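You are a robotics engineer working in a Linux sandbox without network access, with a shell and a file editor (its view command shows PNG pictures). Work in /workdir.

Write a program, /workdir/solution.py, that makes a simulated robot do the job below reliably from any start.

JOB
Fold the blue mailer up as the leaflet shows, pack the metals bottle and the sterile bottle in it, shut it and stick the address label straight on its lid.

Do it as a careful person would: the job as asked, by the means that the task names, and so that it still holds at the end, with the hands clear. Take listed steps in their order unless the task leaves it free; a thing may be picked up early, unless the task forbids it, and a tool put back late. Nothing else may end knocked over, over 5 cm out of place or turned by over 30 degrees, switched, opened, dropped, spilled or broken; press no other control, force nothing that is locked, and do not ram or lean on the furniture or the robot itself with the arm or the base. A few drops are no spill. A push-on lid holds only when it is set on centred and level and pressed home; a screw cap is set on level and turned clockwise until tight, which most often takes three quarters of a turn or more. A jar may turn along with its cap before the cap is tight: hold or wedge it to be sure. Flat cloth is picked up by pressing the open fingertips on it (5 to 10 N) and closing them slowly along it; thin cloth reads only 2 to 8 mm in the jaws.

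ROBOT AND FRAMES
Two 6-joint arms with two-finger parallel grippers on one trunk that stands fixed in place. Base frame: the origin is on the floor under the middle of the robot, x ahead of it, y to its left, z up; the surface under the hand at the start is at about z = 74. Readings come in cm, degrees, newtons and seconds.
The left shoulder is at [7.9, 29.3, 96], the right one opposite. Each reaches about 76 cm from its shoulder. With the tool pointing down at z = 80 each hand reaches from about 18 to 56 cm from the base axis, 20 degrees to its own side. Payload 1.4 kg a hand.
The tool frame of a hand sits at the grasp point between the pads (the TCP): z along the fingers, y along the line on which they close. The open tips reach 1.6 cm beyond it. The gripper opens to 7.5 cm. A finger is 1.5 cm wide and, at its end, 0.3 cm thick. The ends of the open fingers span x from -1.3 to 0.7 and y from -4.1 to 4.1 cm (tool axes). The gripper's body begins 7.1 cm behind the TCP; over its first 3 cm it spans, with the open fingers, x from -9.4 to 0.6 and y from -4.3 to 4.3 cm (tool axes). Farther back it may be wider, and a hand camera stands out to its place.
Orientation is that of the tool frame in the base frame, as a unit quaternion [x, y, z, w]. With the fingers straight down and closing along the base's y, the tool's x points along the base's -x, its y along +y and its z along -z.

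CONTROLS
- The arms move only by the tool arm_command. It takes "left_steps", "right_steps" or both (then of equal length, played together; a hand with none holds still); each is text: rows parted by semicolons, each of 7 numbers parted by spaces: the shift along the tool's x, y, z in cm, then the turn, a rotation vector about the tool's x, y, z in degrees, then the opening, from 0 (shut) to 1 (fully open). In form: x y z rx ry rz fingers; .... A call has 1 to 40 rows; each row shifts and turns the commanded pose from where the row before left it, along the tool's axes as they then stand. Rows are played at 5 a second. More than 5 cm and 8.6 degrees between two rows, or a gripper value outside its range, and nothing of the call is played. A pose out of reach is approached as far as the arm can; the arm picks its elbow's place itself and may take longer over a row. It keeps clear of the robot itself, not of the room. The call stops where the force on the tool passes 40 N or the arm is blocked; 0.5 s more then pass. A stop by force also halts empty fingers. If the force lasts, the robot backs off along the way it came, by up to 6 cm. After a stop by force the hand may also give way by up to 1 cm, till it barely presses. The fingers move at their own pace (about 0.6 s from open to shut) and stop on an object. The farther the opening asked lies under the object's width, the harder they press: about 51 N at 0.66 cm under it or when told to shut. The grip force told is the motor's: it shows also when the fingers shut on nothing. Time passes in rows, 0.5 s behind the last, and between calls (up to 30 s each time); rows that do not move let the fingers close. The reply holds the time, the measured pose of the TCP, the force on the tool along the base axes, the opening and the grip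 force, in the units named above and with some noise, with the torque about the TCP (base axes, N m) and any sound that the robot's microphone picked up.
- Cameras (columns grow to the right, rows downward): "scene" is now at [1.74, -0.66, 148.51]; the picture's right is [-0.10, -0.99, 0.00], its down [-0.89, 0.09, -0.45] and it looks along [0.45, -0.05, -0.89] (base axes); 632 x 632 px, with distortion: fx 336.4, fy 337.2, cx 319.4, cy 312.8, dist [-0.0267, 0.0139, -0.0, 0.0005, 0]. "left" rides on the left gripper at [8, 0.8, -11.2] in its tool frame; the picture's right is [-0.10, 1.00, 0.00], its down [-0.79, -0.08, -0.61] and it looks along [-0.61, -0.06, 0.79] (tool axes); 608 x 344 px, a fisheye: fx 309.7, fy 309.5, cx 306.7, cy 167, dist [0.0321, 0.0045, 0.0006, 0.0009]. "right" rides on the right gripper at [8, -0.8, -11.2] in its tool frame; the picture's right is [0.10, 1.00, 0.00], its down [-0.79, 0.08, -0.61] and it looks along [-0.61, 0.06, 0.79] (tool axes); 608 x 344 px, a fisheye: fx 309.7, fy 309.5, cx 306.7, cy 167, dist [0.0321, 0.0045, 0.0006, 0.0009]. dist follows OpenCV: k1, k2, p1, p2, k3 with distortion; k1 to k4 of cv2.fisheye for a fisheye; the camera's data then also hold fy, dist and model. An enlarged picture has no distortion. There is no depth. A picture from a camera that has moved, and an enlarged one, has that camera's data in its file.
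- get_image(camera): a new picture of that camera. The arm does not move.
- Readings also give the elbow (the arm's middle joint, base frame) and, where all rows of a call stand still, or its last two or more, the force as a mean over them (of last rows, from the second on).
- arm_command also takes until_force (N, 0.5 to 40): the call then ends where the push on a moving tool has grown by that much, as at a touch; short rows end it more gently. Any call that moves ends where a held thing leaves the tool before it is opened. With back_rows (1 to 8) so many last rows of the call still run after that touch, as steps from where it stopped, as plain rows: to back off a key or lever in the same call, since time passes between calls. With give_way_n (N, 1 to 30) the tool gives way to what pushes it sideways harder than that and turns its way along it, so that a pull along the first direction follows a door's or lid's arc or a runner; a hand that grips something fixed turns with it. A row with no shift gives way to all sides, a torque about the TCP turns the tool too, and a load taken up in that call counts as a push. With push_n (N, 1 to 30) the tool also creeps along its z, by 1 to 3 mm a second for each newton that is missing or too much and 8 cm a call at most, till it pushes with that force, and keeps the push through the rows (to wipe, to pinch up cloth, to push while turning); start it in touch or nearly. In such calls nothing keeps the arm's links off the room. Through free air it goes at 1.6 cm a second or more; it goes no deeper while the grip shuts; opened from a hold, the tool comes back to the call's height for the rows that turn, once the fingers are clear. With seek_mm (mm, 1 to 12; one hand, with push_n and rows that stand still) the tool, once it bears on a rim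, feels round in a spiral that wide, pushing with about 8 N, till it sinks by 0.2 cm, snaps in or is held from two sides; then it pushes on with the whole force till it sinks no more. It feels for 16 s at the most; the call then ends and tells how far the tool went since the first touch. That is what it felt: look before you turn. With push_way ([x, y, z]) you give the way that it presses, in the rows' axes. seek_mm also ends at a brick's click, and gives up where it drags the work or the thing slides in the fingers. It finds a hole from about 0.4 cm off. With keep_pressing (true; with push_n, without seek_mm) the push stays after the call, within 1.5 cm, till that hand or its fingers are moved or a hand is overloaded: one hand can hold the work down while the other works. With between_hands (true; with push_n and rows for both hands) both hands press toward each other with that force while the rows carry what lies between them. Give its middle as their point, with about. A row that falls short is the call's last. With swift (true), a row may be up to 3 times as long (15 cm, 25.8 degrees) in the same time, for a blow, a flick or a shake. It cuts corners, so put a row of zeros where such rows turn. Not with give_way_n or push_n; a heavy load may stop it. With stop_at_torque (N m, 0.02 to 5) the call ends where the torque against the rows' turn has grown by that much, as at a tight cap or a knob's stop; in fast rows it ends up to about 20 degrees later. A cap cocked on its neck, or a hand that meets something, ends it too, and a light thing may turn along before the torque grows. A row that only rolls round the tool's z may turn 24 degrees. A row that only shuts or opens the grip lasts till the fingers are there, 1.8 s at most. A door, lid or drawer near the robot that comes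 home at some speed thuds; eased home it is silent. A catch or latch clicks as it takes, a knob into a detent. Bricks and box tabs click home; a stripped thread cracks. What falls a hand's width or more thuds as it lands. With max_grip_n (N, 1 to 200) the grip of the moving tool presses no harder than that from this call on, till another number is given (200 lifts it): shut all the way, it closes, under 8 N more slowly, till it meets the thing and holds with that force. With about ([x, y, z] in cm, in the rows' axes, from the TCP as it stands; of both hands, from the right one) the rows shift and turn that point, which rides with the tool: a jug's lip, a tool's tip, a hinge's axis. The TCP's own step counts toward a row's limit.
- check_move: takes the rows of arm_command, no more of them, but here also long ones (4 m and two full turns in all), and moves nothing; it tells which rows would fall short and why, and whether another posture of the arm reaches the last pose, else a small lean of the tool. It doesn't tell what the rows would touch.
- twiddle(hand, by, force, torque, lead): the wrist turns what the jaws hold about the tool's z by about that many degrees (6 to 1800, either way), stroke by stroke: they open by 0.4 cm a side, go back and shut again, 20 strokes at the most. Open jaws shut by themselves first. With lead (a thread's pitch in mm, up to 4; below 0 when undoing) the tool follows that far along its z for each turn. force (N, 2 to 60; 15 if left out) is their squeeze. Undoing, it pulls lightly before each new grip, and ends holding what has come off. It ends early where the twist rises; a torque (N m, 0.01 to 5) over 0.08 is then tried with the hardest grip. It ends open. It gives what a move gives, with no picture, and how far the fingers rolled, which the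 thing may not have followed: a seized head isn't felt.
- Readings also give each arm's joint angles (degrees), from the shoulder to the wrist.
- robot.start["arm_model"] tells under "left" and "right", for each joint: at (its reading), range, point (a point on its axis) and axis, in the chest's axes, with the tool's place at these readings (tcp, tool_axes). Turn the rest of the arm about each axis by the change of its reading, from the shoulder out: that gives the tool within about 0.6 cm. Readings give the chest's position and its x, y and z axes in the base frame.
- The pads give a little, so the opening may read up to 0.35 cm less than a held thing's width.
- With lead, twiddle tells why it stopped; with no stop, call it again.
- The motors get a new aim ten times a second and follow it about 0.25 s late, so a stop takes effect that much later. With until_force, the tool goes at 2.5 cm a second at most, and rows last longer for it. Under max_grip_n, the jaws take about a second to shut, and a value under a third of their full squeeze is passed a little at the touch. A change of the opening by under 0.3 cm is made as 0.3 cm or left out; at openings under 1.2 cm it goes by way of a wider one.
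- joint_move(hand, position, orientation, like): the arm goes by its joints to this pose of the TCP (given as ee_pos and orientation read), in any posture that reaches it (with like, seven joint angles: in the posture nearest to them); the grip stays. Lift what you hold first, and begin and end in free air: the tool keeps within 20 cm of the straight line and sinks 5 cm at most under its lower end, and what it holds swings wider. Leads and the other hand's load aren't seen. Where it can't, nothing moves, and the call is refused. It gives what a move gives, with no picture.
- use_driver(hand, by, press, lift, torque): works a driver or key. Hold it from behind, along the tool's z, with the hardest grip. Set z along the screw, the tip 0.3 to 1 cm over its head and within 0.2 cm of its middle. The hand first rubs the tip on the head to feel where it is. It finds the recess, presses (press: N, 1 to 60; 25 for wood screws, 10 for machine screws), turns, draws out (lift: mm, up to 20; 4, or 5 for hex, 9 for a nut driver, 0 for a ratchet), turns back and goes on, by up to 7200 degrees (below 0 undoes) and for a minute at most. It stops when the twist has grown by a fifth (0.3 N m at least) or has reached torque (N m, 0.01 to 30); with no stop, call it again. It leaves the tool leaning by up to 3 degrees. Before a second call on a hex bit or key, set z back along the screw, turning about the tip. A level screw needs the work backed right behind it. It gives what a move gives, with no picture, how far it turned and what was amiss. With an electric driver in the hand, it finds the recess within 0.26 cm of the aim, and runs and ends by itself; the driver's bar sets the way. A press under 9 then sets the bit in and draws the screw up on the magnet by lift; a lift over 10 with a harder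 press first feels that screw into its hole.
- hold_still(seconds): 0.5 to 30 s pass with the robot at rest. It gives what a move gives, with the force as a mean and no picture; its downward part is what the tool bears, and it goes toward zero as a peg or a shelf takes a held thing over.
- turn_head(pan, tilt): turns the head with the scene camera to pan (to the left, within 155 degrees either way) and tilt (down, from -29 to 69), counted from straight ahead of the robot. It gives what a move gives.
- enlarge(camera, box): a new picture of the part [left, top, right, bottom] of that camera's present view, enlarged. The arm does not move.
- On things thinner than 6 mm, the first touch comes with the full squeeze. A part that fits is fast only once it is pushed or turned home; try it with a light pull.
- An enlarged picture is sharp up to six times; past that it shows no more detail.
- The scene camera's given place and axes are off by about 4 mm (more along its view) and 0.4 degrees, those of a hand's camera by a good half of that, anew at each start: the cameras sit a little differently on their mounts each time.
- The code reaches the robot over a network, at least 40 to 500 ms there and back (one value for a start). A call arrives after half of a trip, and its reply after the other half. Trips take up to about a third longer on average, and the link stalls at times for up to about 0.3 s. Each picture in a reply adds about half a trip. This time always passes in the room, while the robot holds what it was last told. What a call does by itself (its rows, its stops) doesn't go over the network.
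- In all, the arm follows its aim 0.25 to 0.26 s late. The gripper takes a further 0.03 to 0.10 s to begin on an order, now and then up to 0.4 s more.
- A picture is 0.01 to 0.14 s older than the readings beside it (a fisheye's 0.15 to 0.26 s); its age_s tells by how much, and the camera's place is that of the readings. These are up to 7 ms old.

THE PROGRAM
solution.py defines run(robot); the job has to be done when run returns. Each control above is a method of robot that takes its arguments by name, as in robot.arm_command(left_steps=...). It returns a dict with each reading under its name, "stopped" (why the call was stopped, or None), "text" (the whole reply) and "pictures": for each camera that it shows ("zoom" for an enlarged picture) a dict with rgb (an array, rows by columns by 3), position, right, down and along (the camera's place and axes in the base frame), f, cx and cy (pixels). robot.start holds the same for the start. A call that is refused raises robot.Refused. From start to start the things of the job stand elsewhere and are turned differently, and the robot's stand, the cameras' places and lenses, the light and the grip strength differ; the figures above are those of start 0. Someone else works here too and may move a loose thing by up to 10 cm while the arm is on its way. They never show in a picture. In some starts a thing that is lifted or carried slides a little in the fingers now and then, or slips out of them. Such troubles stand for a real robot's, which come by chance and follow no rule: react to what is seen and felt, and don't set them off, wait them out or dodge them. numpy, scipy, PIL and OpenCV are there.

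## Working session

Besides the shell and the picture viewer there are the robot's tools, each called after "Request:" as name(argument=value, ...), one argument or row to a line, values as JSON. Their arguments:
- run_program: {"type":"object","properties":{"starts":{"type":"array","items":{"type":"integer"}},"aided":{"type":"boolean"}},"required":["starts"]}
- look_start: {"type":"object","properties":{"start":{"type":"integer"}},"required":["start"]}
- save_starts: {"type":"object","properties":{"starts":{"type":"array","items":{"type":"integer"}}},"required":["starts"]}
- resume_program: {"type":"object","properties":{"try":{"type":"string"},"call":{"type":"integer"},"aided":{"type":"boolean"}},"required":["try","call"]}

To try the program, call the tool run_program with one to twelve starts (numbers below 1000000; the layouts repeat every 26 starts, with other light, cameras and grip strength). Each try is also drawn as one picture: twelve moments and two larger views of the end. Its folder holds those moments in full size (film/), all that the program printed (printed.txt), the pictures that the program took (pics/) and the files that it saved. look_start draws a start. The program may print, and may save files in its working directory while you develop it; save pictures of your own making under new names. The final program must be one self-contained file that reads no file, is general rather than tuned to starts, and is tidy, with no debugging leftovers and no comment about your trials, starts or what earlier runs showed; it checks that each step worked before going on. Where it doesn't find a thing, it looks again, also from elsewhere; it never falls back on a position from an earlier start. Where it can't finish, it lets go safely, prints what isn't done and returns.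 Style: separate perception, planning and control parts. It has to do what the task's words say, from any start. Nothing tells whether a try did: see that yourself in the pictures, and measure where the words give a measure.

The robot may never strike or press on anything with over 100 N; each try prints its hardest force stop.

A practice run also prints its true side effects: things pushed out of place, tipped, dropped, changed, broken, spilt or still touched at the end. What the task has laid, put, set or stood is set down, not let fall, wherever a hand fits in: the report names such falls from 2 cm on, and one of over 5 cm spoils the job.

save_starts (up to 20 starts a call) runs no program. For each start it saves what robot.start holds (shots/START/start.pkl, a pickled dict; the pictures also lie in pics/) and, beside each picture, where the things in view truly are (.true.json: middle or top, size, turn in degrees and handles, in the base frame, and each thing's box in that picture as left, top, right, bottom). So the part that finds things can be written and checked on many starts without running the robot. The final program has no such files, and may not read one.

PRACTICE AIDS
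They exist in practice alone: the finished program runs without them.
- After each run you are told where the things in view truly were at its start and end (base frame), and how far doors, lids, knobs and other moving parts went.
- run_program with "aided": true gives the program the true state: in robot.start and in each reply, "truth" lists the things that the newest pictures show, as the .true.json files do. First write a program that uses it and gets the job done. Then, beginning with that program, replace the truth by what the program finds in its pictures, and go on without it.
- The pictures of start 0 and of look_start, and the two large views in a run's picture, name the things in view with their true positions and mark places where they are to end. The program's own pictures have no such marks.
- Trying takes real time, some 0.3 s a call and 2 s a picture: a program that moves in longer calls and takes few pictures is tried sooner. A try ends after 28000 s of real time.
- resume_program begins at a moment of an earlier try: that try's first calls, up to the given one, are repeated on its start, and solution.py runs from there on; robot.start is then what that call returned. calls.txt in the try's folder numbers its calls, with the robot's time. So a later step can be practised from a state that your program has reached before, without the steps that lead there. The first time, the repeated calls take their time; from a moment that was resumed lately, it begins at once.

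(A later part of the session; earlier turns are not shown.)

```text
truly, at the start (base frame, cm): blue mailer middle [44.4, -6.4, 74.1], turned -120.0 degrees; metals bottle middle [52.7, 25.0, 75.7], turned 52.0 degrees; blue mailer inside top [44.8, -6.6, 74.2], turned -120.0 degrees; sterile bottle middle [58.2, 11.1, 75.8], turned -153.0 degrees; address label middle [59.7, -35.7, 81.5], turned -54.0 degrees; blue mailer left front ear middle [43.6, 7.5, 74.1], turned to -0.0 degrees (shut 90.0, open 0.0); blue mailer front wall middle [37.7, -2.6, 74.1], turned to -0.0 degrees (shut 90.0, open 0.0); blue mailer right front ear middle [32.0, -12.7, 74.1], turned to -0.0 degrees (shut 90.0, open 0.0); blue mailer left outer wall middle [50.5, 4.1, 74.1], turned to -0.0 degrees (shut 90.0, open 0.0); blue mailer left wall top middle [51.8, 6.5, 74.1], turned to -0.0 degrees (shut 90.0, open 0.0); blue mailer right inner wall middle [35.7, -21.6, 74.1], turned to 0.0 degrees (shut 90.0, open 0.0); blue mailer right wall top middle [37.1, -19.3, 74.1], turned to 0.0 degrees (shut 90.0, open 0.0); blue mailer right outer wall middle [38.4, -16.9, 74.1], turned to -0.0 degrees (shut 90.0, open 0.0); blue mailer left inner wall middle [53.1, 8.8, 74.1], turned to -0.0 degrees (shut 90.0, open 0.0); blue mailer right back ear middle [45.3, -20.3, 74.1], turned to 0.0 degrees (shut 90.0, open 0.0); blue mailer left back ear middle [56.9, -0.1, 74.1], turned to 0.0 degrees (shut 90.0, open 0.0)
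truly, at the end (base frame, cm): blue mailer middle [42.8, 0.9, 74.1], turned -92.0 degrees; metals bottle middle [43.9, 3.7, 75.9], turned 88.0 degrees; address label middle [43.0, -0.6, 79.0], turned -92.0 degrees; blue mailer left wall top middle [43.2, 10.3, 79.1], turned to 87.5 degrees (shut 90.0, open 0.0); blue mailer left front ear middle [40.2, 10.4, 76.5], turned to 89.5 degrees (shut 90.0, open 0.0); blue mailer left outer wall middle [43.2, 10.5, 76.6], turned to 89.5 degrees (shut 90.0, open 0.0); blue mailer left inner wall middle [43.2, 10.0, 76.7], turned to 91.7 degrees (shut 90.0, open 0.0); blue mailer left lid wing middle [43.0, 9.3, 77.1], turned to 100.2 degrees (shut 90.0, open 0.0); blue mailer right wall top middle [42.5, -8.5, 79.1], turned to 92.1 degrees (shut 90.0, open 0.0); blue mailer right front ear middle [39.4, -8.3, 76.5], turned to 89.5 degrees (shut 90.0, open 0.0); blue mailer right outer wall middle [42.5, -8.7, 76.6], turned to 89.5 degrees (shut 90.0, open 0.0); blue mailer right inner wall middle [42.5, -8.2, 76.6], turned to 87.1 degrees (shut 90.0, open 0.0); blue mailer right lid wing middle [42.4, -7.7, 77.1], turned to 93.2 degrees (shut 90.0, open 0.0); label feeder middle [63.1, -33.1, 77.7], turned -54.0 degrees
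truly, parts that move: blue mailer left front ear turns from 90 (shut) to 0 (open) degrees: -0 at the start, -25.8 to 148.3 on the way, 89.5 at the end; blue mailer front wall turns from 90 (shut) to 0 (open) degrees: -0 at the start, -0 to 148.8 on the way, 89.2 at the end; blue mailer right front ear turns from 90 (shut) to 0 (open) degrees: -0 at the start, -25.8 to 154.8 on the way, 89.5 at the end; blue mailer left outer wall turns from 90 (shut) to 0 (open) degrees: -0 at the start, -0.1 to 90.6 on the way, 89.5 at the end; blue mailer left wall top turns from 90 (shut) to 0 (open) degrees: -0 at the start, -0.3 to 90.2 on the way, 87.5 at the end; blue mailer right inner wall turns from 90 (shut) to 0 (open) degrees: 0 at the start, 0 to 101.2 on the way, 87.1 at the end; blue mailer right wall top turns from 90 (shut) to 0 (open) degrees: 0 at the start, -1.1 to 101.2 on the way, 92.1 at the end; blue mailer right outer wall turns from 90 (shut) to 0 (open) degrees: -0 at the start, -5.7 to 90.5 on the way, 89.5 at the end

start 282: the program ran to its end; ended at 1393 s after 674 calls; force stops 0; side effects: none; picture: runs/152_start282/film.png
truly, at the start (base frame, cm): blue mailer middle [42.8, 7.7, 74.1], turned -20.0 degrees; metals bottle middle [45.0, 44.8, 75.7], turned -160.0 degrees; blue mailer inside top [43.0, 8.1, 74.2], turned -20.0 degrees; sterile bottle middle [55.1, 44.4, 75.7], turned 169.0 degrees; address label middle [48.0, -22.9, 81.5], turned -72.0 degrees; blue mailer left front ear middle [29.2, 4.6, 74.1], turned to -0.0 degrees (shut 90.0, open 0.0); blue mailer left lid wing middle [38.4, 26.1, 74.1], turned to 0.0 degrees (shut 90.0, open 0.0); blue mailer front wall middle [40.1, 0.5, 74.1], turned to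 0.0 degrees (shut 90.0, open 0.0); blue mailer left outer wall middle [31.5, 12.0, 74.1], turned to -0.0 degrees (shut 90.0, open 0.0); blue mailer left wall top middle [28.9, 12.9, 74.1], turned to 0.0 degrees (shut 90.0, open 0.0); blue mailer left back ear middle [34.6, 19.0, 74.1], turned to 0.0 degrees (shut 90.0, open 0.0); blue mailer left inner wall middle [26.4, 13.9, 74.1], turned to 0.0 degrees (shut 90.0, open 0.0); blue mailer tuck flap middle [50.8, 29.2, 74.1], turned to -0.0 degrees (shut 90.0, open 0.0); blue mailer lid middle [48.2, 22.2, 74.1], turned to -0.0 degrees (shut 90.0, open 0.0); blue mailer back wall middle [45.5, 15.1, 74.1], turned to -0.0 degrees (shut 90.0, open 0.0); blue mailer right front ear middle [51.0, -3.5, 74.1], turned to -0.0 degrees (shut 90.0, open 0.0)
truly, at the end (base frame, cm): blue mailer middle [41.5, -2.6, 74.1], turned -92.0 degrees; address label middle [41.7, -4.8, 79.0], turned -91.0 degrees; blue mailer right wall top middle [41.1, -12.0, 79.1], turned to 91.0 degrees (shut 90.0, open 0.0); blue mailer right front ear middle [38.0, -11.9, 76.5], turned to 89.5 degrees (shut 90.0, open 0.0); blue mailer right outer wall middle [41.1, -12.2, 76.6], turned to 89.5 degrees (shut 90.0, open 0.0); label feeder middle [52.0, -21.5, 77.7], turned -72.0 degrees; blue mailer right inner wall middle [41.1, -11.7, 76.6], turned to 88.1 degrees (shut 90.0, open 0.0); blue mailer right lid wing middle [41.0, -11.3, 77.1], turned to 92.2 degrees (shut 90.0, open 0.0); blue mailer left wall top middle [41.8, 6.7, 79.1], turned to 86.3 degrees (shut 90.0, open 0.0); blue mailer left front ear middle [38.8, 6.8, 76.5], turned to 89.5 degrees (shut 90.0, open 0.0); blue mailer left outer wall middle [41.8, 7.0, 76.6], turned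 to 89.5 degrees (shut 90.0, open 0.0); blue mailer left inner wall middle [41.8, 6.4, 76.7], turned to 92.9 degrees (shut 90.0, open 0.0); blue mailer front wall middle [36.1, -2.4, 76.6], turned to 89.3 degrees (shut 90.0, open 0.0)
truly, parts that move: blue mailer left front ear turns from 90 (shut) to 0 (open) degrees: -0 at the start, -66.4 to 153 on the way, 89.5 at the end; blue mailer left lid wing turns from 90 (shut) to 0 (open) degrees: 0 at the start, 0 to 172 on the way, 103.1 at the end; blue mailer front wall turns from 90 (shut) to 0 (open) degrees: 0 at the start, 0 to 159.4 on the way, 89.3 at the end; blue mailer left outer wall turns from 90 (shut) to 0 (open) degrees: -0 at the start, -4.4 to 90.6 on the way, 89.5 at the end; blue mailer left wall top turns from 90 (shut) to 0 (open) degrees: 0 at the start, 0 to 88.8 on the way, 86.3 at the end; blue mailer left back ear turns from 90 (shut) to 0 (open) degrees: 0 at the start, -33 to 141.3 on the way, 89.5 at the end; blue mailer left inner wall turns from 90 (shut) to 0 (open) degrees: 0 at the start, -0.1 to 127.8 on the way, 92.9 at the end; blue mailer tuck flap turns from 90 (shut) to 0 (open) degrees: -0 at the start, -0 to 121.9 on the way, 88.1 at the end

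start 283: the program ran to its end; ended at 1294 s after 641 calls; force stops 0; side effects: none; picture: runs/152_start283/film.png
truly, at the start (base frame, cm): blue mailer middle [42.5, 2.5, 74.1], turned 126.0 degrees; metals bottle middle [55.7, 30.7, 75.7], turned -27.0 degrees; blue mailer inside top [42.2, 2.3, 74.2], turned 126.0 degrees; sterile bottle middle [55.0, 40.6, 75.7], turned 83.0 degrees; address label middle [49.3, -34.5, 81.5], turned -73.0 degrees; blue mailer right inner wall middle [32.2, 16.7, 74.1], turned to 0.0 degrees (shut 90.0, open 0.0); blue mailer lid middle [30.0, -6.6, 74.1], turned to -0.0 degrees (shut 90.0, open 0.0); blue mailer right wall top middle [33.8, 14.5, 74.1], turned to 0.0 degrees (shut 90.0, open 0.0); blue mailer right outer wall middle [35.4, 12.3, 74.1], turned to 0.0 degrees (shut 90.0, open 0.0); blue mailer right front ear middle [41.8, 16.4, 74.1], turned to -0.0 degrees (shut 90.0, open 0.0); blue mailer left lid wing middle [36.1, -15.3, 74.1], turned to 0.0 degrees (shut 90.0, open 0.0); blue mailer tuck flap middle [24.0, -10.9, 74.1], turned to -0.0 degrees (shut 90.0, open 0.0); blue mailer back wall middle [36.2, -2.1, 74.1], turned to -0.0 degrees (shut 90.0, open 0.0); blue mailer left back ear middle [43.2, -11.4, 74.1], turned to 0.0 degrees (shut 90.0, open 0.0); blue mailer right back ear middle [29.5, 7.4, 74.1], turned to 0.0 degrees (shut 90.0, open 0.0); blue mailer right lid wing middle [23.6, 1.8, 74.1], turned to 0.0 degrees (shut 90.0, open 0.0)
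truly, at the end (base frame, cm): blue mailer middle [41.6, 11.0, 74.1], turned -92.0 degrees; metals bottle middle [41.8, 13.8, 75.9], turned -91.0 degrees; sterile bottle middle [42.4, 7.9, 75.9], turned 89.0 degrees; address label middle [41.8, 8.6, 79.0], turned -94.0 degrees; blue mailer left wall top middle [42.0, 20.3, 79.1], turned to 95.4 degrees (shut 90.0, open 0.0); blue mailer left front ear middle [39.0, 20.4, 76.5], turned to 89.5 degrees (shut 90.0, open 0.0); blue mailer left outer wall middle [42.0, 20.6, 76.6], turned to 89.5 degrees (shut 90.0, open 0.0); blue mailer left lid wing middle [41.9, 19.7, 77.1], turned to 91.2 degrees (shut 90.0, open 0.0); blue mailer left inner wall middle [42.0, 20.1, 76.6], turned to 83.8 degrees (shut 90.0, open 0.0); label feeder middle [53.5, -33.3, 77.7], turned -73.0 degrees; blue mailer front wall middle [36.3, 11.2, 76.6], turned to 89.3 degrees (shut 90.0, open 0.0); blue mailer tuck flap middle [36.5, 11.2, 76.5], turned to 88.4 degrees (shut 90.0, open 0.0); blue mailer lid middle [41.6, 11.0, 78.9], turned to 91.1 degrees (shut 90.0, open 0.0); blue mailer back wall middle [46.9, 10.8, 76.6], turned to 91.1 degrees (shut 90.0, open 0.0)
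truly, parts that move: blue mailer right inner wall turns from 90 (shut) to 0 (open) degrees: 0 at the start, 0 to 126.2 on the way, 93 at the end; blue mailer lid turns from 90 (shut) to 0 (open) degrees: -0 at the start, -8.9 to 91.4 on the way, 91.1 at the end; blue mailer right wall top turns from 90 (shut) to 0 (open) degrees: 0 at the start, 0 to 89.6 on the way, 86.2 at the end; blue mailer right outer wall turns from 90 (shut) to 0 (open) degrees: 0 at the start, 0 to 90.6 on the way, 89.5 at the end; blue mailer right front ear turns from 90 (shut) to 0 (open) degrees: -0 at the start, -55.1 to 160.5 on the way, 89.5 at the end; blue mailer left lid wing turns from 90 (shut) to 0 (open) degrees: 0 at the start, 0 to 172 on the way, 91.2 at the end; blue mailer tuck flap turns from 90 (shut) to 0 (open) degrees: -0 at the start, -1.3 to 117.5 on the way, 88.4 at the end; blue mailer back wall turns from 90 (shut) to 0 (open) degrees: -0 at the start, -0.4 to 155.2 on the way, 91.1 at the end

start 284: the program ran to its end; ended at 1566 s after 648 calls; force stops 0; side effects: none; picture: runs/152_start284/film.png
truly, at the start (base frame, cm): blue mailer middle [50.1, 5.5, 74.1], turned -130.0 degrees; metals bottle middle [49.1, 29.3, 75.7], turned 84.0 degrees; blue mailer inside top [50.4, 5.2, 74.2], turned -130.0 degrees; sterile bottle middle [57.2, 40.4, 75.7], turned -76.0 degrees; address label middle [63.7, -25.1, 81.5], turned -96.0 degrees; blue mailer right front ear middle [36.8, 1.6, 74.1], turned to -0.0 degrees (shut 90.0, open 0.0); blue mailer right inner wall middle [38.8, -7.8, 74.1], turned to 0.0 degrees (shut 90.0, open 0.0); blue mailer right wall top middle [40.5, -5.8, 74.1], turned to 0.0 degrees (shut 90.0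, open 0.0); blue mailer right outer wall middle [42.3, -3.7, 74.1], turned to 0.0 degrees (shut 90.0, open 0.0); blue mailer right back ear middle [48.4, -8.3, 74.1], turned to 0.0 degrees (shut 90.0, open 0.0); blue mailer front wall middle [44.2, 10.5, 74.1], turned to 0.0 degrees (shut 90.0, open 0.0); blue mailer right lid wing middle [55.2, -12.7, 74.1], turned to 0.0 degrees (shut 90.0, open 0.0); blue mailer back wall middle [56.1, 0.4, 74.1], turned to -0.0 degrees (shut 90.0, open 0.0); blue mailer left front ear middle [51.8, 19.3, 74.1], turned to -0.0 degrees (shut 90.0, open 0.0); blue mailer lid middle [61.9, -4.6, 74.1], turned to -0.0 degrees (shut 90.0, open 0.0); blue mailer left outer wall middle [58.0, 14.7, 74.1], turned to 0.0 degrees (shut 90.0, open 0.0)
truly, at the end (base frame, cm): blue mailer middle [42.4, 5.1, 74.1], turned -91.0 degrees; metals bottle middle [42.1, 8.1, 75.9], turned 91.0 degrees; address label middle [42.6, 2.7, 79.0], turned -91.0 degrees; blue mailer left wall top middle [42.5, 14.5, 79.1], turned to 91.2 degrees (shut 90.0, open 0.0); blue mailer left front ear middle [39.5, 14.5, 76.5], turned to 89.5 degrees (shut 90.0, open 0.0); blue mailer left outer wall middle [42.6, 14.7, 76.6], turned to 89.5 degrees (shut 90.0, open 0.0); blue mailer left inner wall middle [42.5, 14.2, 76.6], turned to 88.0 degrees (shut 90.0, open 0.0); blue mailer left lid wing middle [42.4, 13.7, 77.1], turned to 94.1 degrees (shut 90.0, open 0.0); blue mailer front wall middle [37.0, 5.2, 76.6], turned to 89.3 degrees (shut 90.0, open 0.0); blue mailer tuck flap middle [37.2, 5.2, 76.5], turned to 88.2 degrees (shut 90.0, open 0.0); blue mailer lid middle [42.4, 5.1, 78.9], turned to 91.3 degrees (shut 90.0, open 0.0); blue mailer right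 wall top middle [42.2, -4.3, 79.1], turned to 85.4 degrees (shut 90.0, open 0.0); blue mailer right front ear middle [39.1, -4.2, 76.5], turned to 89.5 degrees (shut 90.0, open 0.0)
truly, parts that move: blue mailer right front ear turns from 90 (shut) to 0 (open) degrees: -0 at the start, -34 to 151.6 on the way, 89.5 at the end; blue mailer right inner wall turns from 90 (shut) to 0 (open) degrees: 0 at the start, 0 to 125.9 on the way, 93.8 at the end; blue mailer right wall top turns from 90 (shut) to 0 (open) degrees: 0 at the start, 0 to 88.7 on the way, 85.4 at the end; blue mailer right outer wall turns from 90 (shut) to 0 (open) degrees: 0 at the start, 0 to 90.6 on the way, 89.5 at the end; blue mailer right back ear turns from 90 (shut) to 0 (open) degrees: 0 at the start, -30.9 to 150.2 on the way, 89.5 at the end; blue mailer front wall turns from 90 (shut) to 0 (open) degrees: 0 at the start, 0 to 151.3 on the way, 89.3 at the end; blue mailer right lid wing turns from 90 (shut) to 0 (open) degrees: 0 at the start, 0 to 172 on the way, 103.2 at the end; blue mailer back wall turns from 90 (shut) to 0 (open) degrees: -0 at the start, -0.3 to 154.7 on the way, 91 at the end

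start 285: the program ran to its end; ended at 1469 s after 679 calls; force stops 0; side effects: none; picture: runs/152_start285/film.png
truly, at the start (base frame, cm): blue mailer middle [42.2, 1.9, 74.1], turned -36.0 degrees; metals bottle middle [38.3, 40.2, 75.7], turned -14.0 degrees; blue mailer inside top [42.4, 2.2, 74.2], turned -36.0 degrees; sterile bottle middle [50.0, 31.6, 75.7], turned 79.0 degrees; address label middle [46.5, -23.9, 81.5], turned -123.0 degrees; blue mailer front wall middle [37.6, -4.4, 74.1], turned to 0.0 degrees (shut 90.0, open 0.0); blue mailer left front ear middle [28.3, 2.5, 74.1], turned to -0.0 degrees (shut 90.0, open 0.0); blue mailer right front ear middle [47.1, -11.1, 74.1], turned to -0.0 degrees (shut 90.0, open 0.0); blue mailer left outer wall middle [32.4, 9.0, 74.1], turned to -0.0 degrees (shut 90.0, open 0.0); blue mailer left inner wall middle [28.0, 12.2, 74.1], turned to 0.0 degrees (shut 90.0, open 0.0); blue mailer left wall top middle [30.2, 10.6, 74.1], turned to 0.0 degrees (shut 90.0, open 0.0); blue mailer left back ear middle [37.2, 14.9, 74.1], turned to 0.0 degrees (shut 90.0, open 0.0); blue mailer right outer wall middle [52.0, -5.2, 74.1], turned to 0.0 degrees (shut 90.0, open 0.0); blue mailer right wall top middle [54.2, -6.8, 74.1], turned to 0.0 degrees (shut 90.0, open 0.0); blue mailer back wall middle [46.8, 8.2, 74.1], turned to -0.0 degrees (shut 90.0, open 0.0); label feeder middle [50.1, -26.2, 77.7], turned -123.0 degrees
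truly, at the end (base frame, cm): blue mailer middle [42.7, 9.1, 74.1], turned -92.0 degrees; metals bottle middle [43.0, 11.9, 75.9], turned -91.0 degrees; blue mailer inside top [43.1, 9.1, 74.2], turned -92.0 degrees; sterile bottle middle [43.7, 6.0, 75.9], turned 89.0 degrees; address label middle [42.8, 7.2, 79.0], turned -92.0 degrees; blue mailer left wall top middle [43.0, 18.5, 79.1], turned to 88.4 degrees (shut 90.0, open 0.0); blue mailer left front ear middle [39.9, 18.6, 76.5], turned to 89.5 degrees (shut 90.0, open 0.0); blue mailer left outer wall middle [43.0, 18.7, 76.6], turned to 89.5 degrees (shut 90.0, open 0.0); blue mailer left inner wall middle [43.0, 18.2, 76.7], turned to 90.8 degrees (shut 90.0, open 0.0); blue mailer left lid wing middle [42.8, 17.5, 77.1], turned to 101.5 degrees (shut 90.0, open 0.0); label feeder middle [50.1, -26.2, 77.7], turned -123.0 degrees; blue mailer front wall middle [37.4, 9.3, 76.6], turned to 89.3 degrees (shut 90.0, open 0.0); blue mailer tuck flap middle [37.6, 9.3, 76.5], turned to 88.4 degrees (shut 90.0, open 0.0); blue mailer lid middle [42.7, 9.1, 78.9], turned to 91.1 degrees (shut 90.0, open 0.0); blue mailer back wall middle [47.9, 9.0, 76.6], turned to 91.2 degrees (shut 90.0, open 0.0)
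truly, parts that move: blue mailer front wall turns from 90 (shut) to 0 (open) degrees: 0 at the start, 0 to 159.2 on the way, 89.3 at the end; blue mailer left front ear turns from 90 (shut) to 0 (open) degrees: -0 at the start, -62.8 to 155.8 on the way, 89.5 at the end; blue mailer right front ear turns from 90 (shut) to 0 (open) degrees: -0 at the start, -62.8 to 150.9 on the way, 89.5 at the end; blue mailer left outer wall turns from 90 (shut) to 0 (open) degrees: -0 at the start, -5.3 to 90.6 on the way, 89.5 at the end; blue mailer left inner wall turns from 90 (shut) to 0 (open) degrees: 0 at the start, 0 to 125.4 on the way, 90.8 at the end; blue mailer left wall top turns from 90 (shut) to 0 (open) degrees: 0 at the start, -1.2 to 90.5 on the way, 88.4 at the end; blue mailer left back ear turns from 90 (shut) to 0 (open) degrees: 0 at the start, -36.5 to 143.6 on the way, 89.5 at the end; blue mailer right outer wall turns from 90 (shut) to 0 (open) degrees: 0 at the start, -0.4 to 90.6 on the way, 89.5 at the end

start 286: the program ran to its end; ended at 1410 s after 679 calls; force stops 0; side effects: none; picture: runs/152_start286/film.png
truly, at the start (base frame, cm): blue mailer middle [49.7, -5.7, 74.1], turned 129.0 degrees; metals bottle middle [36.6, 24.2, 75.7], turned 110.0 degrees; blue mailer inside top [49.4, -6.0, 74.2], turned 129.0 degrees; sterile bottle middle [46.5, 24.4, 75.7], turned -51.0 degrees; address label middle [41.4, -35.8, 81.5], turned -98.0 degrees; blue mailer right inner wall middle [38.6, 7.9, 74.1], turned to 0.0 degrees (shut 90.0, open 0.0); blue mailer right wall top middle [40.3, 5.8, 74.1], turned to 0.0 degrees (shut 90.0, open 0.0); blue mailer right lid wing middle [30.8, -7.4, 74.1], turned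 to 0.0 degrees (shut 90.0, open 0.0); blue mailer right outer wall middle [42.1, 3.7, 74.1], turned to 0.0 degrees (shut 90.0, open 0.0); blue mailer lid middle [37.6, -15.5, 74.1], turned to -0.0 degrees (shut 90.0, open 0.0); blue mailer tuck flap middle [31.9, -20.1, 74.1], turned to -0.0 degrees (shut 90.0, open 0.0); blue mailer right back ear middle [36.4, -1.5, 74.1], turned to 0.0 degrees (shut 90.0, open 0.0); blue mailer right front ear middle [48.3, 8.1, 74.1], turned to -0.0 degrees (shut 90.0, open 0.0); blue mailer back wall middle [43.6, -10.7, 74.1], turned to -0.0 degrees (shut 90.0, open 0.0); blue mailer left lid wing middle [44.1, -23.8, 74.1], turned to 0.0 degrees (shut 90.0, open 0.0); blue mailer left back ear middle [51.0, -19.6, 74.1], turned to 0.0 degrees (shut 90.0, open 0.0)
truly, at the end (base frame, cm): blue mailer middle [42.0, 10.2, 74.1], turned -88.0 degrees; metals bottle middle [42.5, 13.0, 75.9], turned 93.0 degrees; address label middle [42.4, 8.0, 79.1], turned -88.0 degrees; label feeder middle [45.7, -36.4, 77.7], turned -98.0 degrees; blue mailer left wall top middle [41.7, 19.6, 79.1], turned to 95.5 degrees (shut 90.0, open 0.0); blue mailer left front ear middle [38.7, 19.4, 76.5], turned to 89.5 degrees (shut 90.0, open 0.0); blue mailer left outer wall middle [41.7, 19.8, 76.6], turned to 89.5 degrees (shut 90.0, open 0.0); blue mailer left inner wall middle [41.7, 19.3, 76.6], turned to 83.6 degrees (shut 90.0, open 0.0); blue mailer left lid wing middle [41.6, 18.5, 77.1], turned to 103.2 degrees (shut 90.0, open 0.0); blue mailer front wall middle [36.7, 10.0, 76.6], turned to 89.3 degrees (shut 90.0, open 0.0); blue mailer tuck flap middle [36.9, 10.0, 76.5], turned to 88.4 degrees (shut 90.0, open 0.0); blue mailer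 lid middle [42.1, 10.2, 78.9], turned to 91.1 degrees (shut 90.0, open 0.0); blue mailer back wall middle [47.3, 10.4, 76.6], turned to 91.2 degrees (shut 90.0, open 0.0)
truly, parts that move: blue mailer right inner wall turns from 90 (shut) to 0 (open) degrees: 0 at the start, 0 to 126.5 on the way, 92.3 at the end; blue mailer right wall top turns from 90 (shut) to 0 (open) degrees: 0 at the start, 0 to 88.9 on the way, 86.9 at the end; blue mailer right lid wing turns from 90 (shut) to 0 (open) degrees: 0 at the start, 0 to 172 on the way, 92 at the end; blue mailer right outer wall turns from 90 (shut) to 0 (open) degrees: 0 at the start, -4.5 to 90.8 on the way, 89.5 at the end; blue mailer lid turns from 90 (shut) to 0 (open) degrees: -0 at the start, -21.4 to 91.1 on the way, 91.1 at the end; blue mailer tuck flap turns from 90 (shut) to 0 (open) degrees: -0 at the start, -0.9 to 121.1 on the way, 88.4 at the end; blue mailer right back ear turns from 90 (shut) to 0 (open) degrees: 0 at the start, -27.7 to 145.3 on the way, 89.5 at the end; blue mailer right front ear turns from 90 (shut) to 0 (open) degrees: -0 at the start, -69.9 to 156.8 on the way, 89.5 at the end

start 287: the program ran to its end; ended at 1569 s after 646 calls; force stops 1, the hardest at 40 N; side effects: none; picture: runs/152_start287/film.png
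truly, at the start (base frame, cm): blue mailer middle [45.6, -7.4, 74.1], turned -111.0 degrees; metals bottle middle [53.3, 21.8, 75.7], turned -35.0 degrees; blue mailer inside top [46.0, -7.6, 74.2], turned -111.0 degrees; sterile bottle middle [62.7, 16.3, 75.7], turned -4.0 degrees; address label middle [58.2, -35.3, 81.5], turned -103.0 degrees; blue mailer right front ear middle [34.2, -15.5, 74.1], turned to -0.0 degrees (shut 90.0, open 0.0); blue mailer front wall middle [38.4, -4.6, 74.1], turned to 0.0 degrees (shut 90.0, open 0.0); blue mailer right outer wall middle [41.2, -18.7, 74.1], turned to 0.0 degrees (shut 90.0, open 0.0); blue mailer right wall top middle [40.2, -21.2, 74.1], turned to 0.0 degrees (shut 90.0, open 0.0); blue mailer right inner wall middle [39.2, -23.7, 74.1], turned to 0.0 degrees (shut 90.0, open 0.0); blue mailer right back ear middle [48.5, -21.0, 74.1], turned to 0.0 degrees (shut 90.0, open 0.0); blue mailer left front ear middle [42.7, 6.2, 74.1], turned to -0.0 degrees (shut 90.0, open 0.0); blue mailer back wall middle [52.9, -10.3, 74.1], turned to -0.0 degrees (shut 90.0, open 0.0); blue mailer left outer wall middle [50.0, 3.8, 74.1], turned to -0.0 degrees (shut 90.0, open 0.0); blue mailer right lid wing middle [56.3, -23.0, 74.1], turned to 0.0 degrees (shut 90.0, open 0.0); blue mailer left wall top middle [51.0, 6.4, 74.1], turned to 0.0 degrees (shut 90.0, open 0.0)
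truly, at the end (base frame, cm): blue mailer middle [43.5, 6.0, 74.1], turned -91.0 degrees; metals bottle middle [44.3, 3.1, 75.9], turned 83.0 degrees; blue mailer inside top [43.9, 6.0, 74.2], turned -91.0 degrees; sterile bottle middle [45.0, 8.5, 75.9], turned 89.0 degrees; address label middle [43.9, 3.5, 79.0], turned -93.0 degrees; blue mailer left wall top middle [43.7, 15.4, 79.1], turned to 87.6 degrees (shut 90.0, open 0.0); blue mailer left front ear middle [40.7, 15.4, 76.5], turned to 89.5 degrees (shut 90.0, open 0.0); blue mailer left outer wall middle [43.7, 15.6, 76.6], turned to 89.5 degrees (shut 90.0, open 0.0); blue mailer left inner wall middle [43.7, 15.1, 76.7], turned to 91.5 degrees (shut 90.0, open 0.0); blue mailer left lid wing middle [43.6, 14.3, 77.1], turned to 103.2 degrees (shut 90.0, open 0.0); blue mailer front wall middle [38.2, 6.1, 76.6], turned to 89.3 degrees (shut 90.0, open 0.0); blue mailer tuck flap middle [38.4, 6.1, 76.5], turned to 88.4 degrees (shut 90.0, open 0.0); blue mailer lid middle [43.5, 6.0, 78.9], turned to 91.1 degrees (shut 90.0, open 0.0); label feeder middle [62.4, -36.3, 77.7], turned -103.0 degrees
truly, parts that move: blue mailer right front ear turns from 90 (shut) to 0 (open) degrees: -0 at the start, -1.1 to 148.2 on the way, 89.5 at the end; blue mailer front wall turns from 90 (shut) to 0 (open) degrees: 0 at the start, 0 to 137.7 on the way, 89.3 at the end; blue mailer right outer wall turns from 90 (shut) to 0 (open) degrees: 0 at the start, -4 to 90.6 on the way, 89.5 at the end; blue mailer right wall top turns from 90 (shut) to 0 (open) degrees: 0 at the start, -1.2 to 103.8 on the way, 93.7 at the end; blue mailer right inner wall turns from 90 (shut) to 0 (open) degrees: 0 at the start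, 0 to 110.7 on the way, 85.5 at the end; blue mailer right back ear turns from 90 (shut) to 0 (open) degrees: 0 at the start, -35.6 to 142.6 on the way, 89.5 at the end; blue mailer left front ear turns from 90 (shut) to 0 (open) degrees: -0 at the start, -1.1 to 148.7 on the way, 89.5 at the end; blue mailer back wall turns from 90 (shut) to 0 (open) degrees: -0 at the start, -0.3 to 155.9 on the way, 91.2 at the end

start 288: the program ran to its end; ended at 1286 s after 644 calls; force stops 0; side effects: none; picture: runs/152_start288/film.png
truly, at the start (base frame, cm): blue mailer middle [39.0, -13.9, 74.1], turned -94.0 degrees; metals bottle middle [41.4, 19.5, 75.7], turned -75.0 degrees; blue mailer inside top [39.4, -13.9, 74.2], turned -94.0 degrees; sterile bottle middle [54.9, 20.7, 75.7], turned -139.0 degrees; address label middle [55.4, -36.9, 81.5], turned -125.0 degrees; blue mailer front wall middle [31.3, -13.3, 74.1], turned to 0.0 degrees (shut 90.0, open 0.0); blue mailer right front ear middle [30.6, -25.0, 74.1], turned to -0.0 degrees (shut 90.0, open 0.0); blue mailer right outer wall middle [38.2, -26.0, 74.1], turned to 0.0 degrees (shut 90.0, open 0.0); blue mailer right wall top middle [38.0, -28.7, 74.1], turned to 0.0 degrees (shut 90.0, open 0.0); blue mailer back wall middle [46.8, -14.5, 74.1], turned to -0.0 degrees (shut 90.0, open 0.0); blue mailer right inner wall middle [37.8, -31.4, 74.1], turned to 0.0 degrees (shut 90.0, open 0.0); blue mailer right back ear middle [45.8, -26.1, 74.1], turned to 0.0 degrees (shut 90.0, open 0.0); blue mailer left front ear middle [32.3, -1.8, 74.1], turned to -0.0 degrees (shut 90.0, open 0.0); blue mailer left outer wall middle [39.9, -1.8, 74.1], turned to 0.0 degrees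 (shut 90.0, open 0.0); blue mailer lid middle [54.5, -15.0, 74.1], turned to -0.0 degrees (shut 90.0, open 0.0); blue mailer left wall top middle [40.1, 0.9, 74.1], turned to 0.0 degrees (shut 90.0, open 0.0)
truly, at the end (base frame, cm): blue mailer middle [42.8, 6.1, 74.1], turned -94.0 degrees; metals bottle middle [42.7, 3.3, 75.9], turned -92.0 degrees; blue mailer inside top [43.2, 6.0, 74.2], turned -94.0 degrees; sterile bottle middle [42.5, 9.0, 75.9], turned -91.0 degrees; address label middle [43.2, 4.1, 79.0], turned -95.0 degrees; blue mailer left wall top middle [43.4, 15.4, 79.1], turned to 92.2 degrees (shut 90.0, open 0.0); blue mailer left front ear middle [40.4, 15.6, 76.5], turned to 89.5 degrees (shut 90.0, open 0.0); blue mailer left outer wall middle [43.5, 15.6, 76.6], turned to 89.5 degrees (shut 90.0, open 0.0); blue mailer left lid wing middle [43.3, 14.7, 77.1], turned to 92.1 degrees (shut 90.0, open 0.0); blue mailer left inner wall middle [43.4, 15.1, 76.6], turned to 87.0 degrees (shut 90.0, open 0.0); label feeder middle [59.0, -39.4, 77.7], turned -125.0 degrees; blue mailer front wall middle [37.5, 6.4, 76.6], turned to 89.4 degrees (shut 90.0, open 0.0); blue mailer tuck flap middle [37.7, 6.4, 76.5], turned to 88.1 degrees (shut 90.0, open 0.0); blue mailer lid middle [42.8, 6.1, 78.9], turned to 91.4 degrees (shut 90.0, open 0.0)
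truly, parts that move: blue mailer front wall turns from 90 (shut) to 0 (open) degrees: 0 at the start, 0 to 152.9 on the way, 89.4 at the end; blue mailer right front ear turns from 90 (shut) to 0 (open) degrees: -0 at the start, -42.1 to 153.8 on the way, 89.5 at the end; blue mailer right outer wall turns from 90 (shut) to 0 (open) degrees: 0 at the start, -0.1 to 91 on the way, 89.5 at the end; blue mailer right wall top turns from 90 (shut) to 0 (open) degrees: 0 at the start, 0 to 90.6 on the way, 88.1 at the end; blue mailer back wall turns from 90 (shut) to 0 (open) degrees: -0 at the start, -0.1 to 154 on the way, 90.9 at the end; blue mailer right inner wall turns from 90 (shut) to 0 (open) degrees: 0 at the start, 0 to 126 on the way, 91.1 at the end; blue mailer right back ear turns from 90 (shut) to 0 (open) degrees: 0 at the start, -28.8 to 143.9 on the way, 89.5 at the end; blue mailer left front ear turns from 90 (shut) to 0 (open) degrees: -0 at the start, -42.1 to 147.8 on the way, 89.5 at the end

start 289: the program ran to its end; ended at 164 s after 69 calls; force stops 0; side effects: none; picture: runs/152_start289/film.png
truly, at the start (base frame, cm): blue mailer middle [46.2, -5.0, 74.1], turned 95.0 degrees; metals bottle middle [33.2, 21.1, 75.7], turned -41.0 degrees; blue mailer inside top [45.8, -5.0, 74.2], turned 95.0 degrees; sterile bottle middle [43.4, 32.2, 75.7], turned 148.0 degrees; address label middle [32.9, -32.7, 81.5], turned -109.0 degrees; blue mailer left back ear middle [39.6, -17.2, 74.1], turned to 0.0 degrees (shut 90.0, open 0.0); blue mailer left lid wing middle [31.5, -16.9, 74.1], turned to 0.0 degrees (shut 90.0, open 0.0); label feeder middle [37.0, -34.1, 77.7], turned -109.0 degrees; blue mailer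 left outer wall middle [47.3, -17.0, 74.1], turned to 0.0 degrees (shut 90.0, open 0.0); blue mailer left wall top middle [47.5, -19.8, 74.1], turned to 0.0 degrees (shut 90.0, open 0.0); blue mailer lid middle [30.8, -6.3, 74.1], turned to -0.0 degrees (shut 90.0, open 0.0); blue mailer back wall middle [38.5, -5.6, 74.1], turned to -0.0 degrees (shut 90.0, open 0.0); blue mailer left inner wall middle [47.7, -22.4, 74.1], turned to 0.0 degrees (shut 90.0, open 0.0); blue mailer tuck flap middle [23.5, -6.9, 74.1], turned to -0.0 degrees (shut 90.0, open 0.0); blue mailer right lid wing middle [29.7, 4.2, 74.1], turned to 0.0 degrees (shut 90.0, open 0.0); blue mailer left front ear middle [54.9, -15.9, 74.1], turned to -0.0 degrees (shut 90.0, open 0.0)
truly, at the end (base frame, cm): blue mailer middle [28.9, -17.7, 74.1], turned 37.0 degrees; metals bottle middle [44.3, 51.7, 75.7], turned -89.0 degrees; blue mailer inside top [28.7, -17.4, 74.2], turned 37.0 degrees; sterile bottle middle [43.4, 32.2, 75.7], turned 148.0 degrees; address label middle [32.9, -32.7, 81.5], turned -109.0 degrees; label feeder middle [37.0, -34.1, 77.7], turned -109.0 degrees; blue mailer left front ear middle [24.2, -30.8, 74.1], turned to 0.0 degrees (shut 90.0, open 0.0); blue mailer left wall top middle [17.0, -26.6, 74.1], turned to 0.0 degrees (shut 90.0, open 0.0); blue mailer left inner wall middle [14.9, -28.2, 74.1], turned to 0.0 degrees (shut 90.0, open 0.0); blue mailer left outer wall middle [19.2, -25.0, 74.1], turned to -0.0 degrees (shut 90.0, open 0.0); blue mailer front wall middle [33.6, -23.9, 74.1], turned to 0.3 degrees (shut 90.0, open 0.0); blue mailer left back ear middle [15.0, -18.6, 74.1], turned to 0.2 degrees (shut 90.0, open 0.0); blue mailer back wall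 middle [24.2, -11.5, 74.1], turned to -0.0 degrees (shut 90.0, open 0.0); blue mailer right front ear middle [42.8, -16.9, 74.1], turned to 0.1 degrees (shut 90.0, open 0.0); blue mailer right outer wall middle [38.6, -10.5, 74.1], turned to 0.0 degrees (shut 90.0, open 0.0); blue mailer right wall top middle [40.8, -8.8, 74.1], turned to 0.9 degrees (shut 90.0, open 0.0)
truly, parts that move: blue mailer left back ear turns from 90 (shut) to 0 (open) degrees: 0 at the start, 0 to 0.2 on the way, 0.2 at the end; blue mailer left lid wing turns from 90 (shut) to 0 (open) degrees: 0 at the start, 0 to 0.1 on the way, 0.1 at the end; blue mailer left outer wall turns from 90 (shut) to 0 (open) degrees: 0 at the start, 0 to 0 on the way, -0 at the end; blue mailer left wall top turns from 90 (shut) to 0 (open) degrees: 0 at the start, 0 to 0 on the way, 0 at the end; blue mailer lid turns from 90 (shut) to 0 (open) degrees: -0 at the start, -0 to -0 on the way, 0 at the end; blue mailer back wall turns from 90 (shut) to 0 (open) degrees: -0 at the start, -0 to -0 on the way, -0 at the end; blue mailer left inner wall turns from 90 (shut) to 0 (open) degrees: 0 at the start, 0 to 0 on the way, 0 at the end; blue mailer tuck flap turns from 90 (shut) to 0 (open) degrees: -0 at the start, -0 to 0.2 on the way, 0.2 at the end
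Stopped because the mailer does not look as it should. Not done: laying the blank square, checking the arms against the blank, raising the front and back walls, turning the ears in, rolling the side walls, folding the wings and the tuck flap, packing the bottles, shutting the lid, sticking the label on.
```

View /workdir/runs/152_start289/film.png

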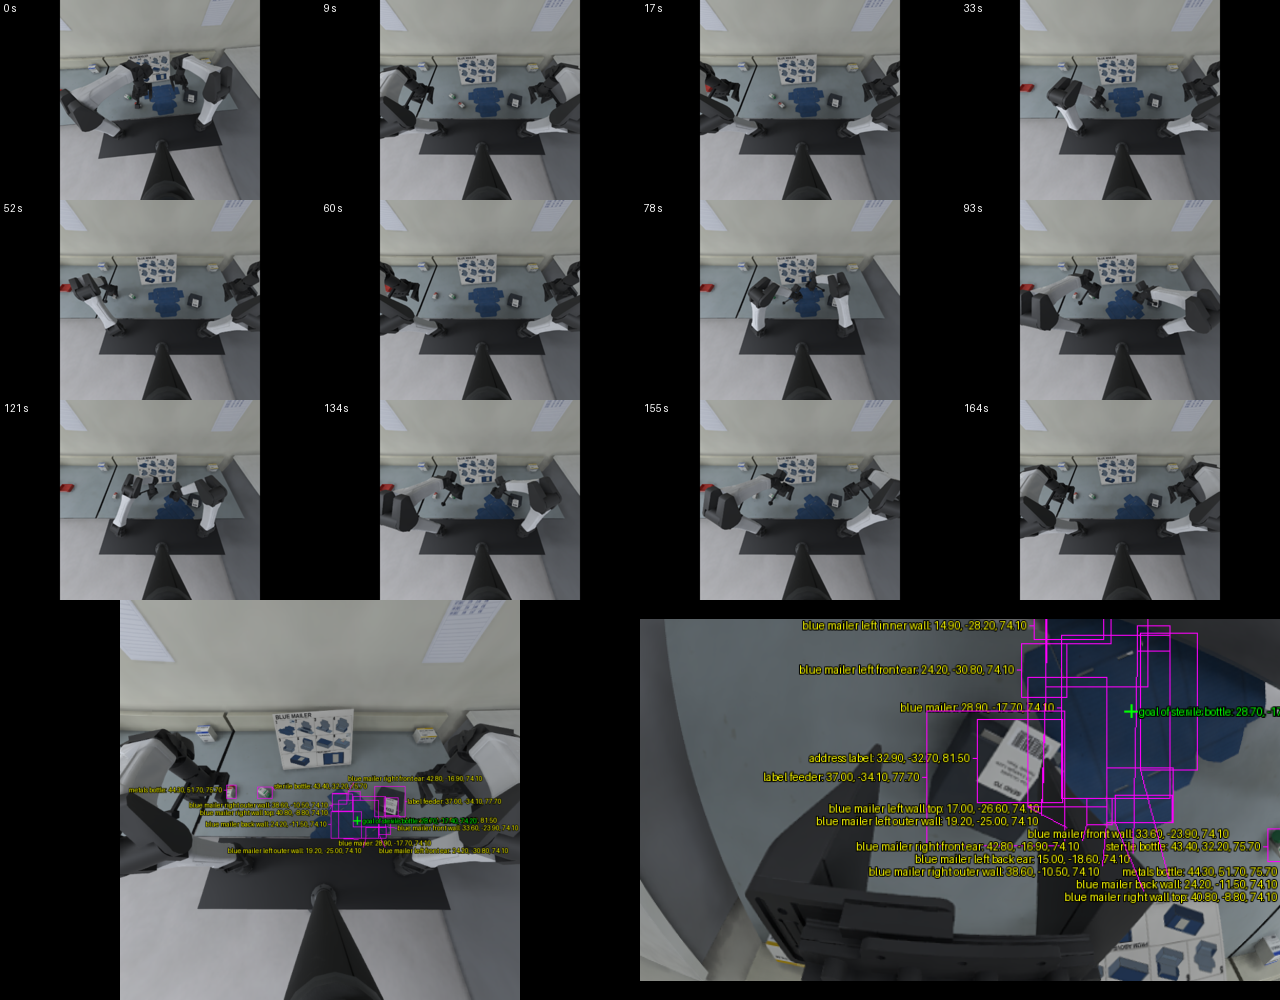

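```bash
cd /workdir; ls runs/152_start289/pics/*.png | xargs -n1 basename | sort -n | tr '\n' ' '; sed -n 95,180p p/50_job.py; sed -n 106,145p p/48_hands.py; sed -n 35,75p p/45_scene.py
```

```text
000_left.png 000_right.png 000_scene.png 005_scene.png 006_scene.png 011_scene.png 012_zoom.png 013_zoom.png 014_zoom.png 015_zoom.png 019_left.png 027_zoom.png 036_scene.png 037_zoom.png 041_zoom.png 054_zoom.png 058_zoom.png 076_zoom.png 080_scene.png 081_zoom.png 085_zoom.png 088_scene.png 089_zoom.png     def find(self, *names):
        """Looks for things; for those that aren't seen at once, again with the head turned and the arms elsewhere."""
        for out, pan in ((8, 0), (0, 14), (10, -14)):
            self.hands.park(out)
            view = self.body.turn_head(pan, HEAD_TILT)
            names = [name for name in names if not self.scene.find(view, name)]
            if not names:
                break
        if pan:
            self.body.turn_head(0, HEAD_TILT)
        if names:
            raise Trouble(f'the {names[0]} is not to be seen')

    def hand_for(self, thing):
        return 'left' if thing.origin[1] > self.mailer.origin[1] else 'right'

    def set_aside(self, name, card, suits):
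        bottle, others = self.bench.bottles[name], self.bench.balls(name)
        hand = self.hand_for(bottle)
        plan = plan_carry(self.chains[hand], hand, bottle, spots_aside(hand, bottle, self.bench, others, card, suits),
                          ASIDE_LEANS, np.vstack([others, card_balls(self.mailer, 0.6)]))
        if not plan:
            raise Trouble(f'the {name} is out of reach')
        self.hands.carry(name, plan)

    def clear_away(self, path, needs):
        """Sets aside the bottles that are in the way of the mailer on a path, or of the hands' aims."""
        card = np.vstack([pose.cloud()[::3] for pose in path])

        def clear(bottle):
            return not in_the_way(self.chains, bottle, card, needs)

        for name in [name for name, bottle in self.bench.bottles.items() if not is_inside(self.mailer, bottle)]:
            self.insist(f'the {name} is in the way', lambda: self.set_aside(name, card, clear), lambda: self.find(name),
                        lambda: clear(self.bench.bottles[name]), lambda: True, tries=2)

    def make_room(self, needs, hands=HANDS, from_edge=6.0, ample=9.0):
        """Moves the mailer and the bottles as a step needs it, and gives the hand that suits the step best.

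        Needs gives the aims of the step for a mailer and a leading hand.
        """
        for _ in range(3):
            start = self.mailer
            square = start.moved(*start.origin[:2], FACING) if abs(wrap(start.yaw - FACING)) > 6 else start
            places = {hand: best_place(self.chains, square, self.bench, needs(square, hand), from_edge, ample) for hand in hands}
            hand = min(hands, key=lambda each: places[each][1])
            goal = places[hand][0]
            path = straight_path(start, goal.world(MIDDLE), wrap(goal.yaw - start.yaw))
            self.clear_away(path, needs(goal, hand))
            if not goal.near(start, 1, 1):
                self.attempt(self.move_mailer, path)
                self.look()
            if goal.near(self.mailer, 2.5, 7):
                break
        return hand

    def move_mailer(self, path):
        if self.angles['lid'] > 20 and min(self.angles[f'{hand} outer'] for hand in HANDS) > 80:
            self.hands.shift(path)
        elif self.angles['front'] > 65:
            self.hands.tow(towing_hand(self.chains, path, self.bench.balls()), path)
        else:
            self.hands.slide(sliding_stroke(path), path, 11)

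    # ---- Getting ready ----

    def survey(self):
        self.hands.park()
        self.scene.survey_bench(self.body.turn_head(0, HEAD_TILT))
        self.find('mailer', 'label', *BOTTLES)

    def lay_out(self):
        """Turns the blank's front wall to the robot, which takes a fingertip of each hand."""
        goal = best_place(self.chains, Mailer(40, 4, FACING), self.bench, {}, FRONT_ON_TABLE)[0]

        def work():
            slip = np.clip(0.4 * wrap(FACING - self.mailer.yaw), -12, 12)
            path = turning_path(self.mailer, goal.moved(*goal.origin[:2], FACING + slip), self.bench)
            stroke = turning_stroke(self.chains, path, self.bench)
            self.clear_away(path, stroke)
            self.hands.slide(stroke, path, 9)

        self.insist('the blank does not turn', work, self.look, lambda: goal.near(self.mailer, 5, 7),
                    lambda: goal.near(self.mailer, 12, 20), tries=10)

    def calibrate(self):
    def slide(self, stroke, path, force):
        """Drags the mailer along a path, as far as the stroke goes, with fingertips that press on it."""
        self.pin({hand: aims[0] for hand, aims in stroke.items()}, force)
        lifts = {hand: (self.arms[hand].aim.tip - aims[0].tip) * Z for hand, aims in stroke.items()}
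        self.body.move({hand: dragging([aim.but(lifts[hand]) for aim in aims], force) for hand, aims in stroke.items()}, rows=3)
        self.scene.mailer = path[min(map(len, stroke.values())) - 1].resting_on('base')
        self.unpin(stroke)

    def take_front_wall(self, hand):
        aim = on_front_wall(self.scene.mailer, hand, 4.5)
        self.travel(hand, aim.but(6 * Z))
        self.scene.check_unmoved()
        self.body.move({hand: aim}, free=True)
        self.body.move({hand: aim.with_gap(0)}, rows=5)
        self.scene.mailer = self.scene.mailer.resting_on('base')

    def leave_front_wall(self, hand):
        here = self.arms[hand].actual
        self.body.move({hand: [here.but(gap=0), here.but(gap=4.5)]}, rows=4)
        self.body.move({hand: here.but(7 * Z, gap=4.5)})

    def tow(self, hand, path):
        """Takes the mailer along a path by its front wall."""
        self.take_front_wall(hand)
        aims = [on_front_wall(pose, hand) for pose in path]
        self.body.move({hand: [aim.but(0.4 * Z) for aim in aims] + aims[-1:]}, speed=1, turn=3)
        self.scene.mailer = path[-1].resting_on('base')
        self.leave_front_wall(hand)

    def shift(self, path):
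        """Takes the folded box along a path between the two hands."""
        for hand in HANDS:
            self.travel(hand, at_side_wall(path[0], hand, 3).but(5 * Z))
        self.scene.check_unmoved()
        self.body.move({hand: at_side_wall(path[0], hand, 2) for hand in HANDS}, free=True)
        self.body.move({hand: [at_side_wall(path[0], hand)] + [at_side_wall(pose, hand, 0, 4) for pose in path]
                        for hand in HANDS}, rows=3)
        self.scene.mailer = path[-1]
        self.body.move({hand: [at_side_wall(path[-1], hand, off) for off in (0, 3)] for hand in HANDS}, rows=4)

    def find(self, view, name):
        """Looks for a thing in a wide view, and then closely at each place where it may be; tells whether it was found."""
        if name == 'mailer':
            self.mailer = self.finder(view).search(self.mailer, 35, 180)
            return self.look() > 0.85
        if name == 'label':
            fits = (self.label_near(guess, FEEDER_TOP) for guess in spot_labels(view, self.bench.edge))
        else:
            fits = (fit_bottle(self.body.zoom(guess.origin, 12), name, guess) for guess in spot_bottles(view, name))
        found = next(filter(None, itertools.islice(fits, 3)), None)
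        if found and name == 'label':
            self.bench.feeder = found
        elif found:
            self.bench.bottles[name] = found
        return bool(found)

    def survey_bench(self, view):
        self.body.head_grey = head_grey(view)
        view = self.body.overview()
        self.bench.edge = table_edge(view)
        self.bench.leaflet, self.other_blue = find_leaflet(view)

    def calibrate_head(self):
        view = self.close_up()
        self.body.head_error = fit_head(view, self.mailer)
        view.pose = view.corrected(self.body.head_error)
        self.mailer = self.finder(view).refine(self.mailer, {})
```

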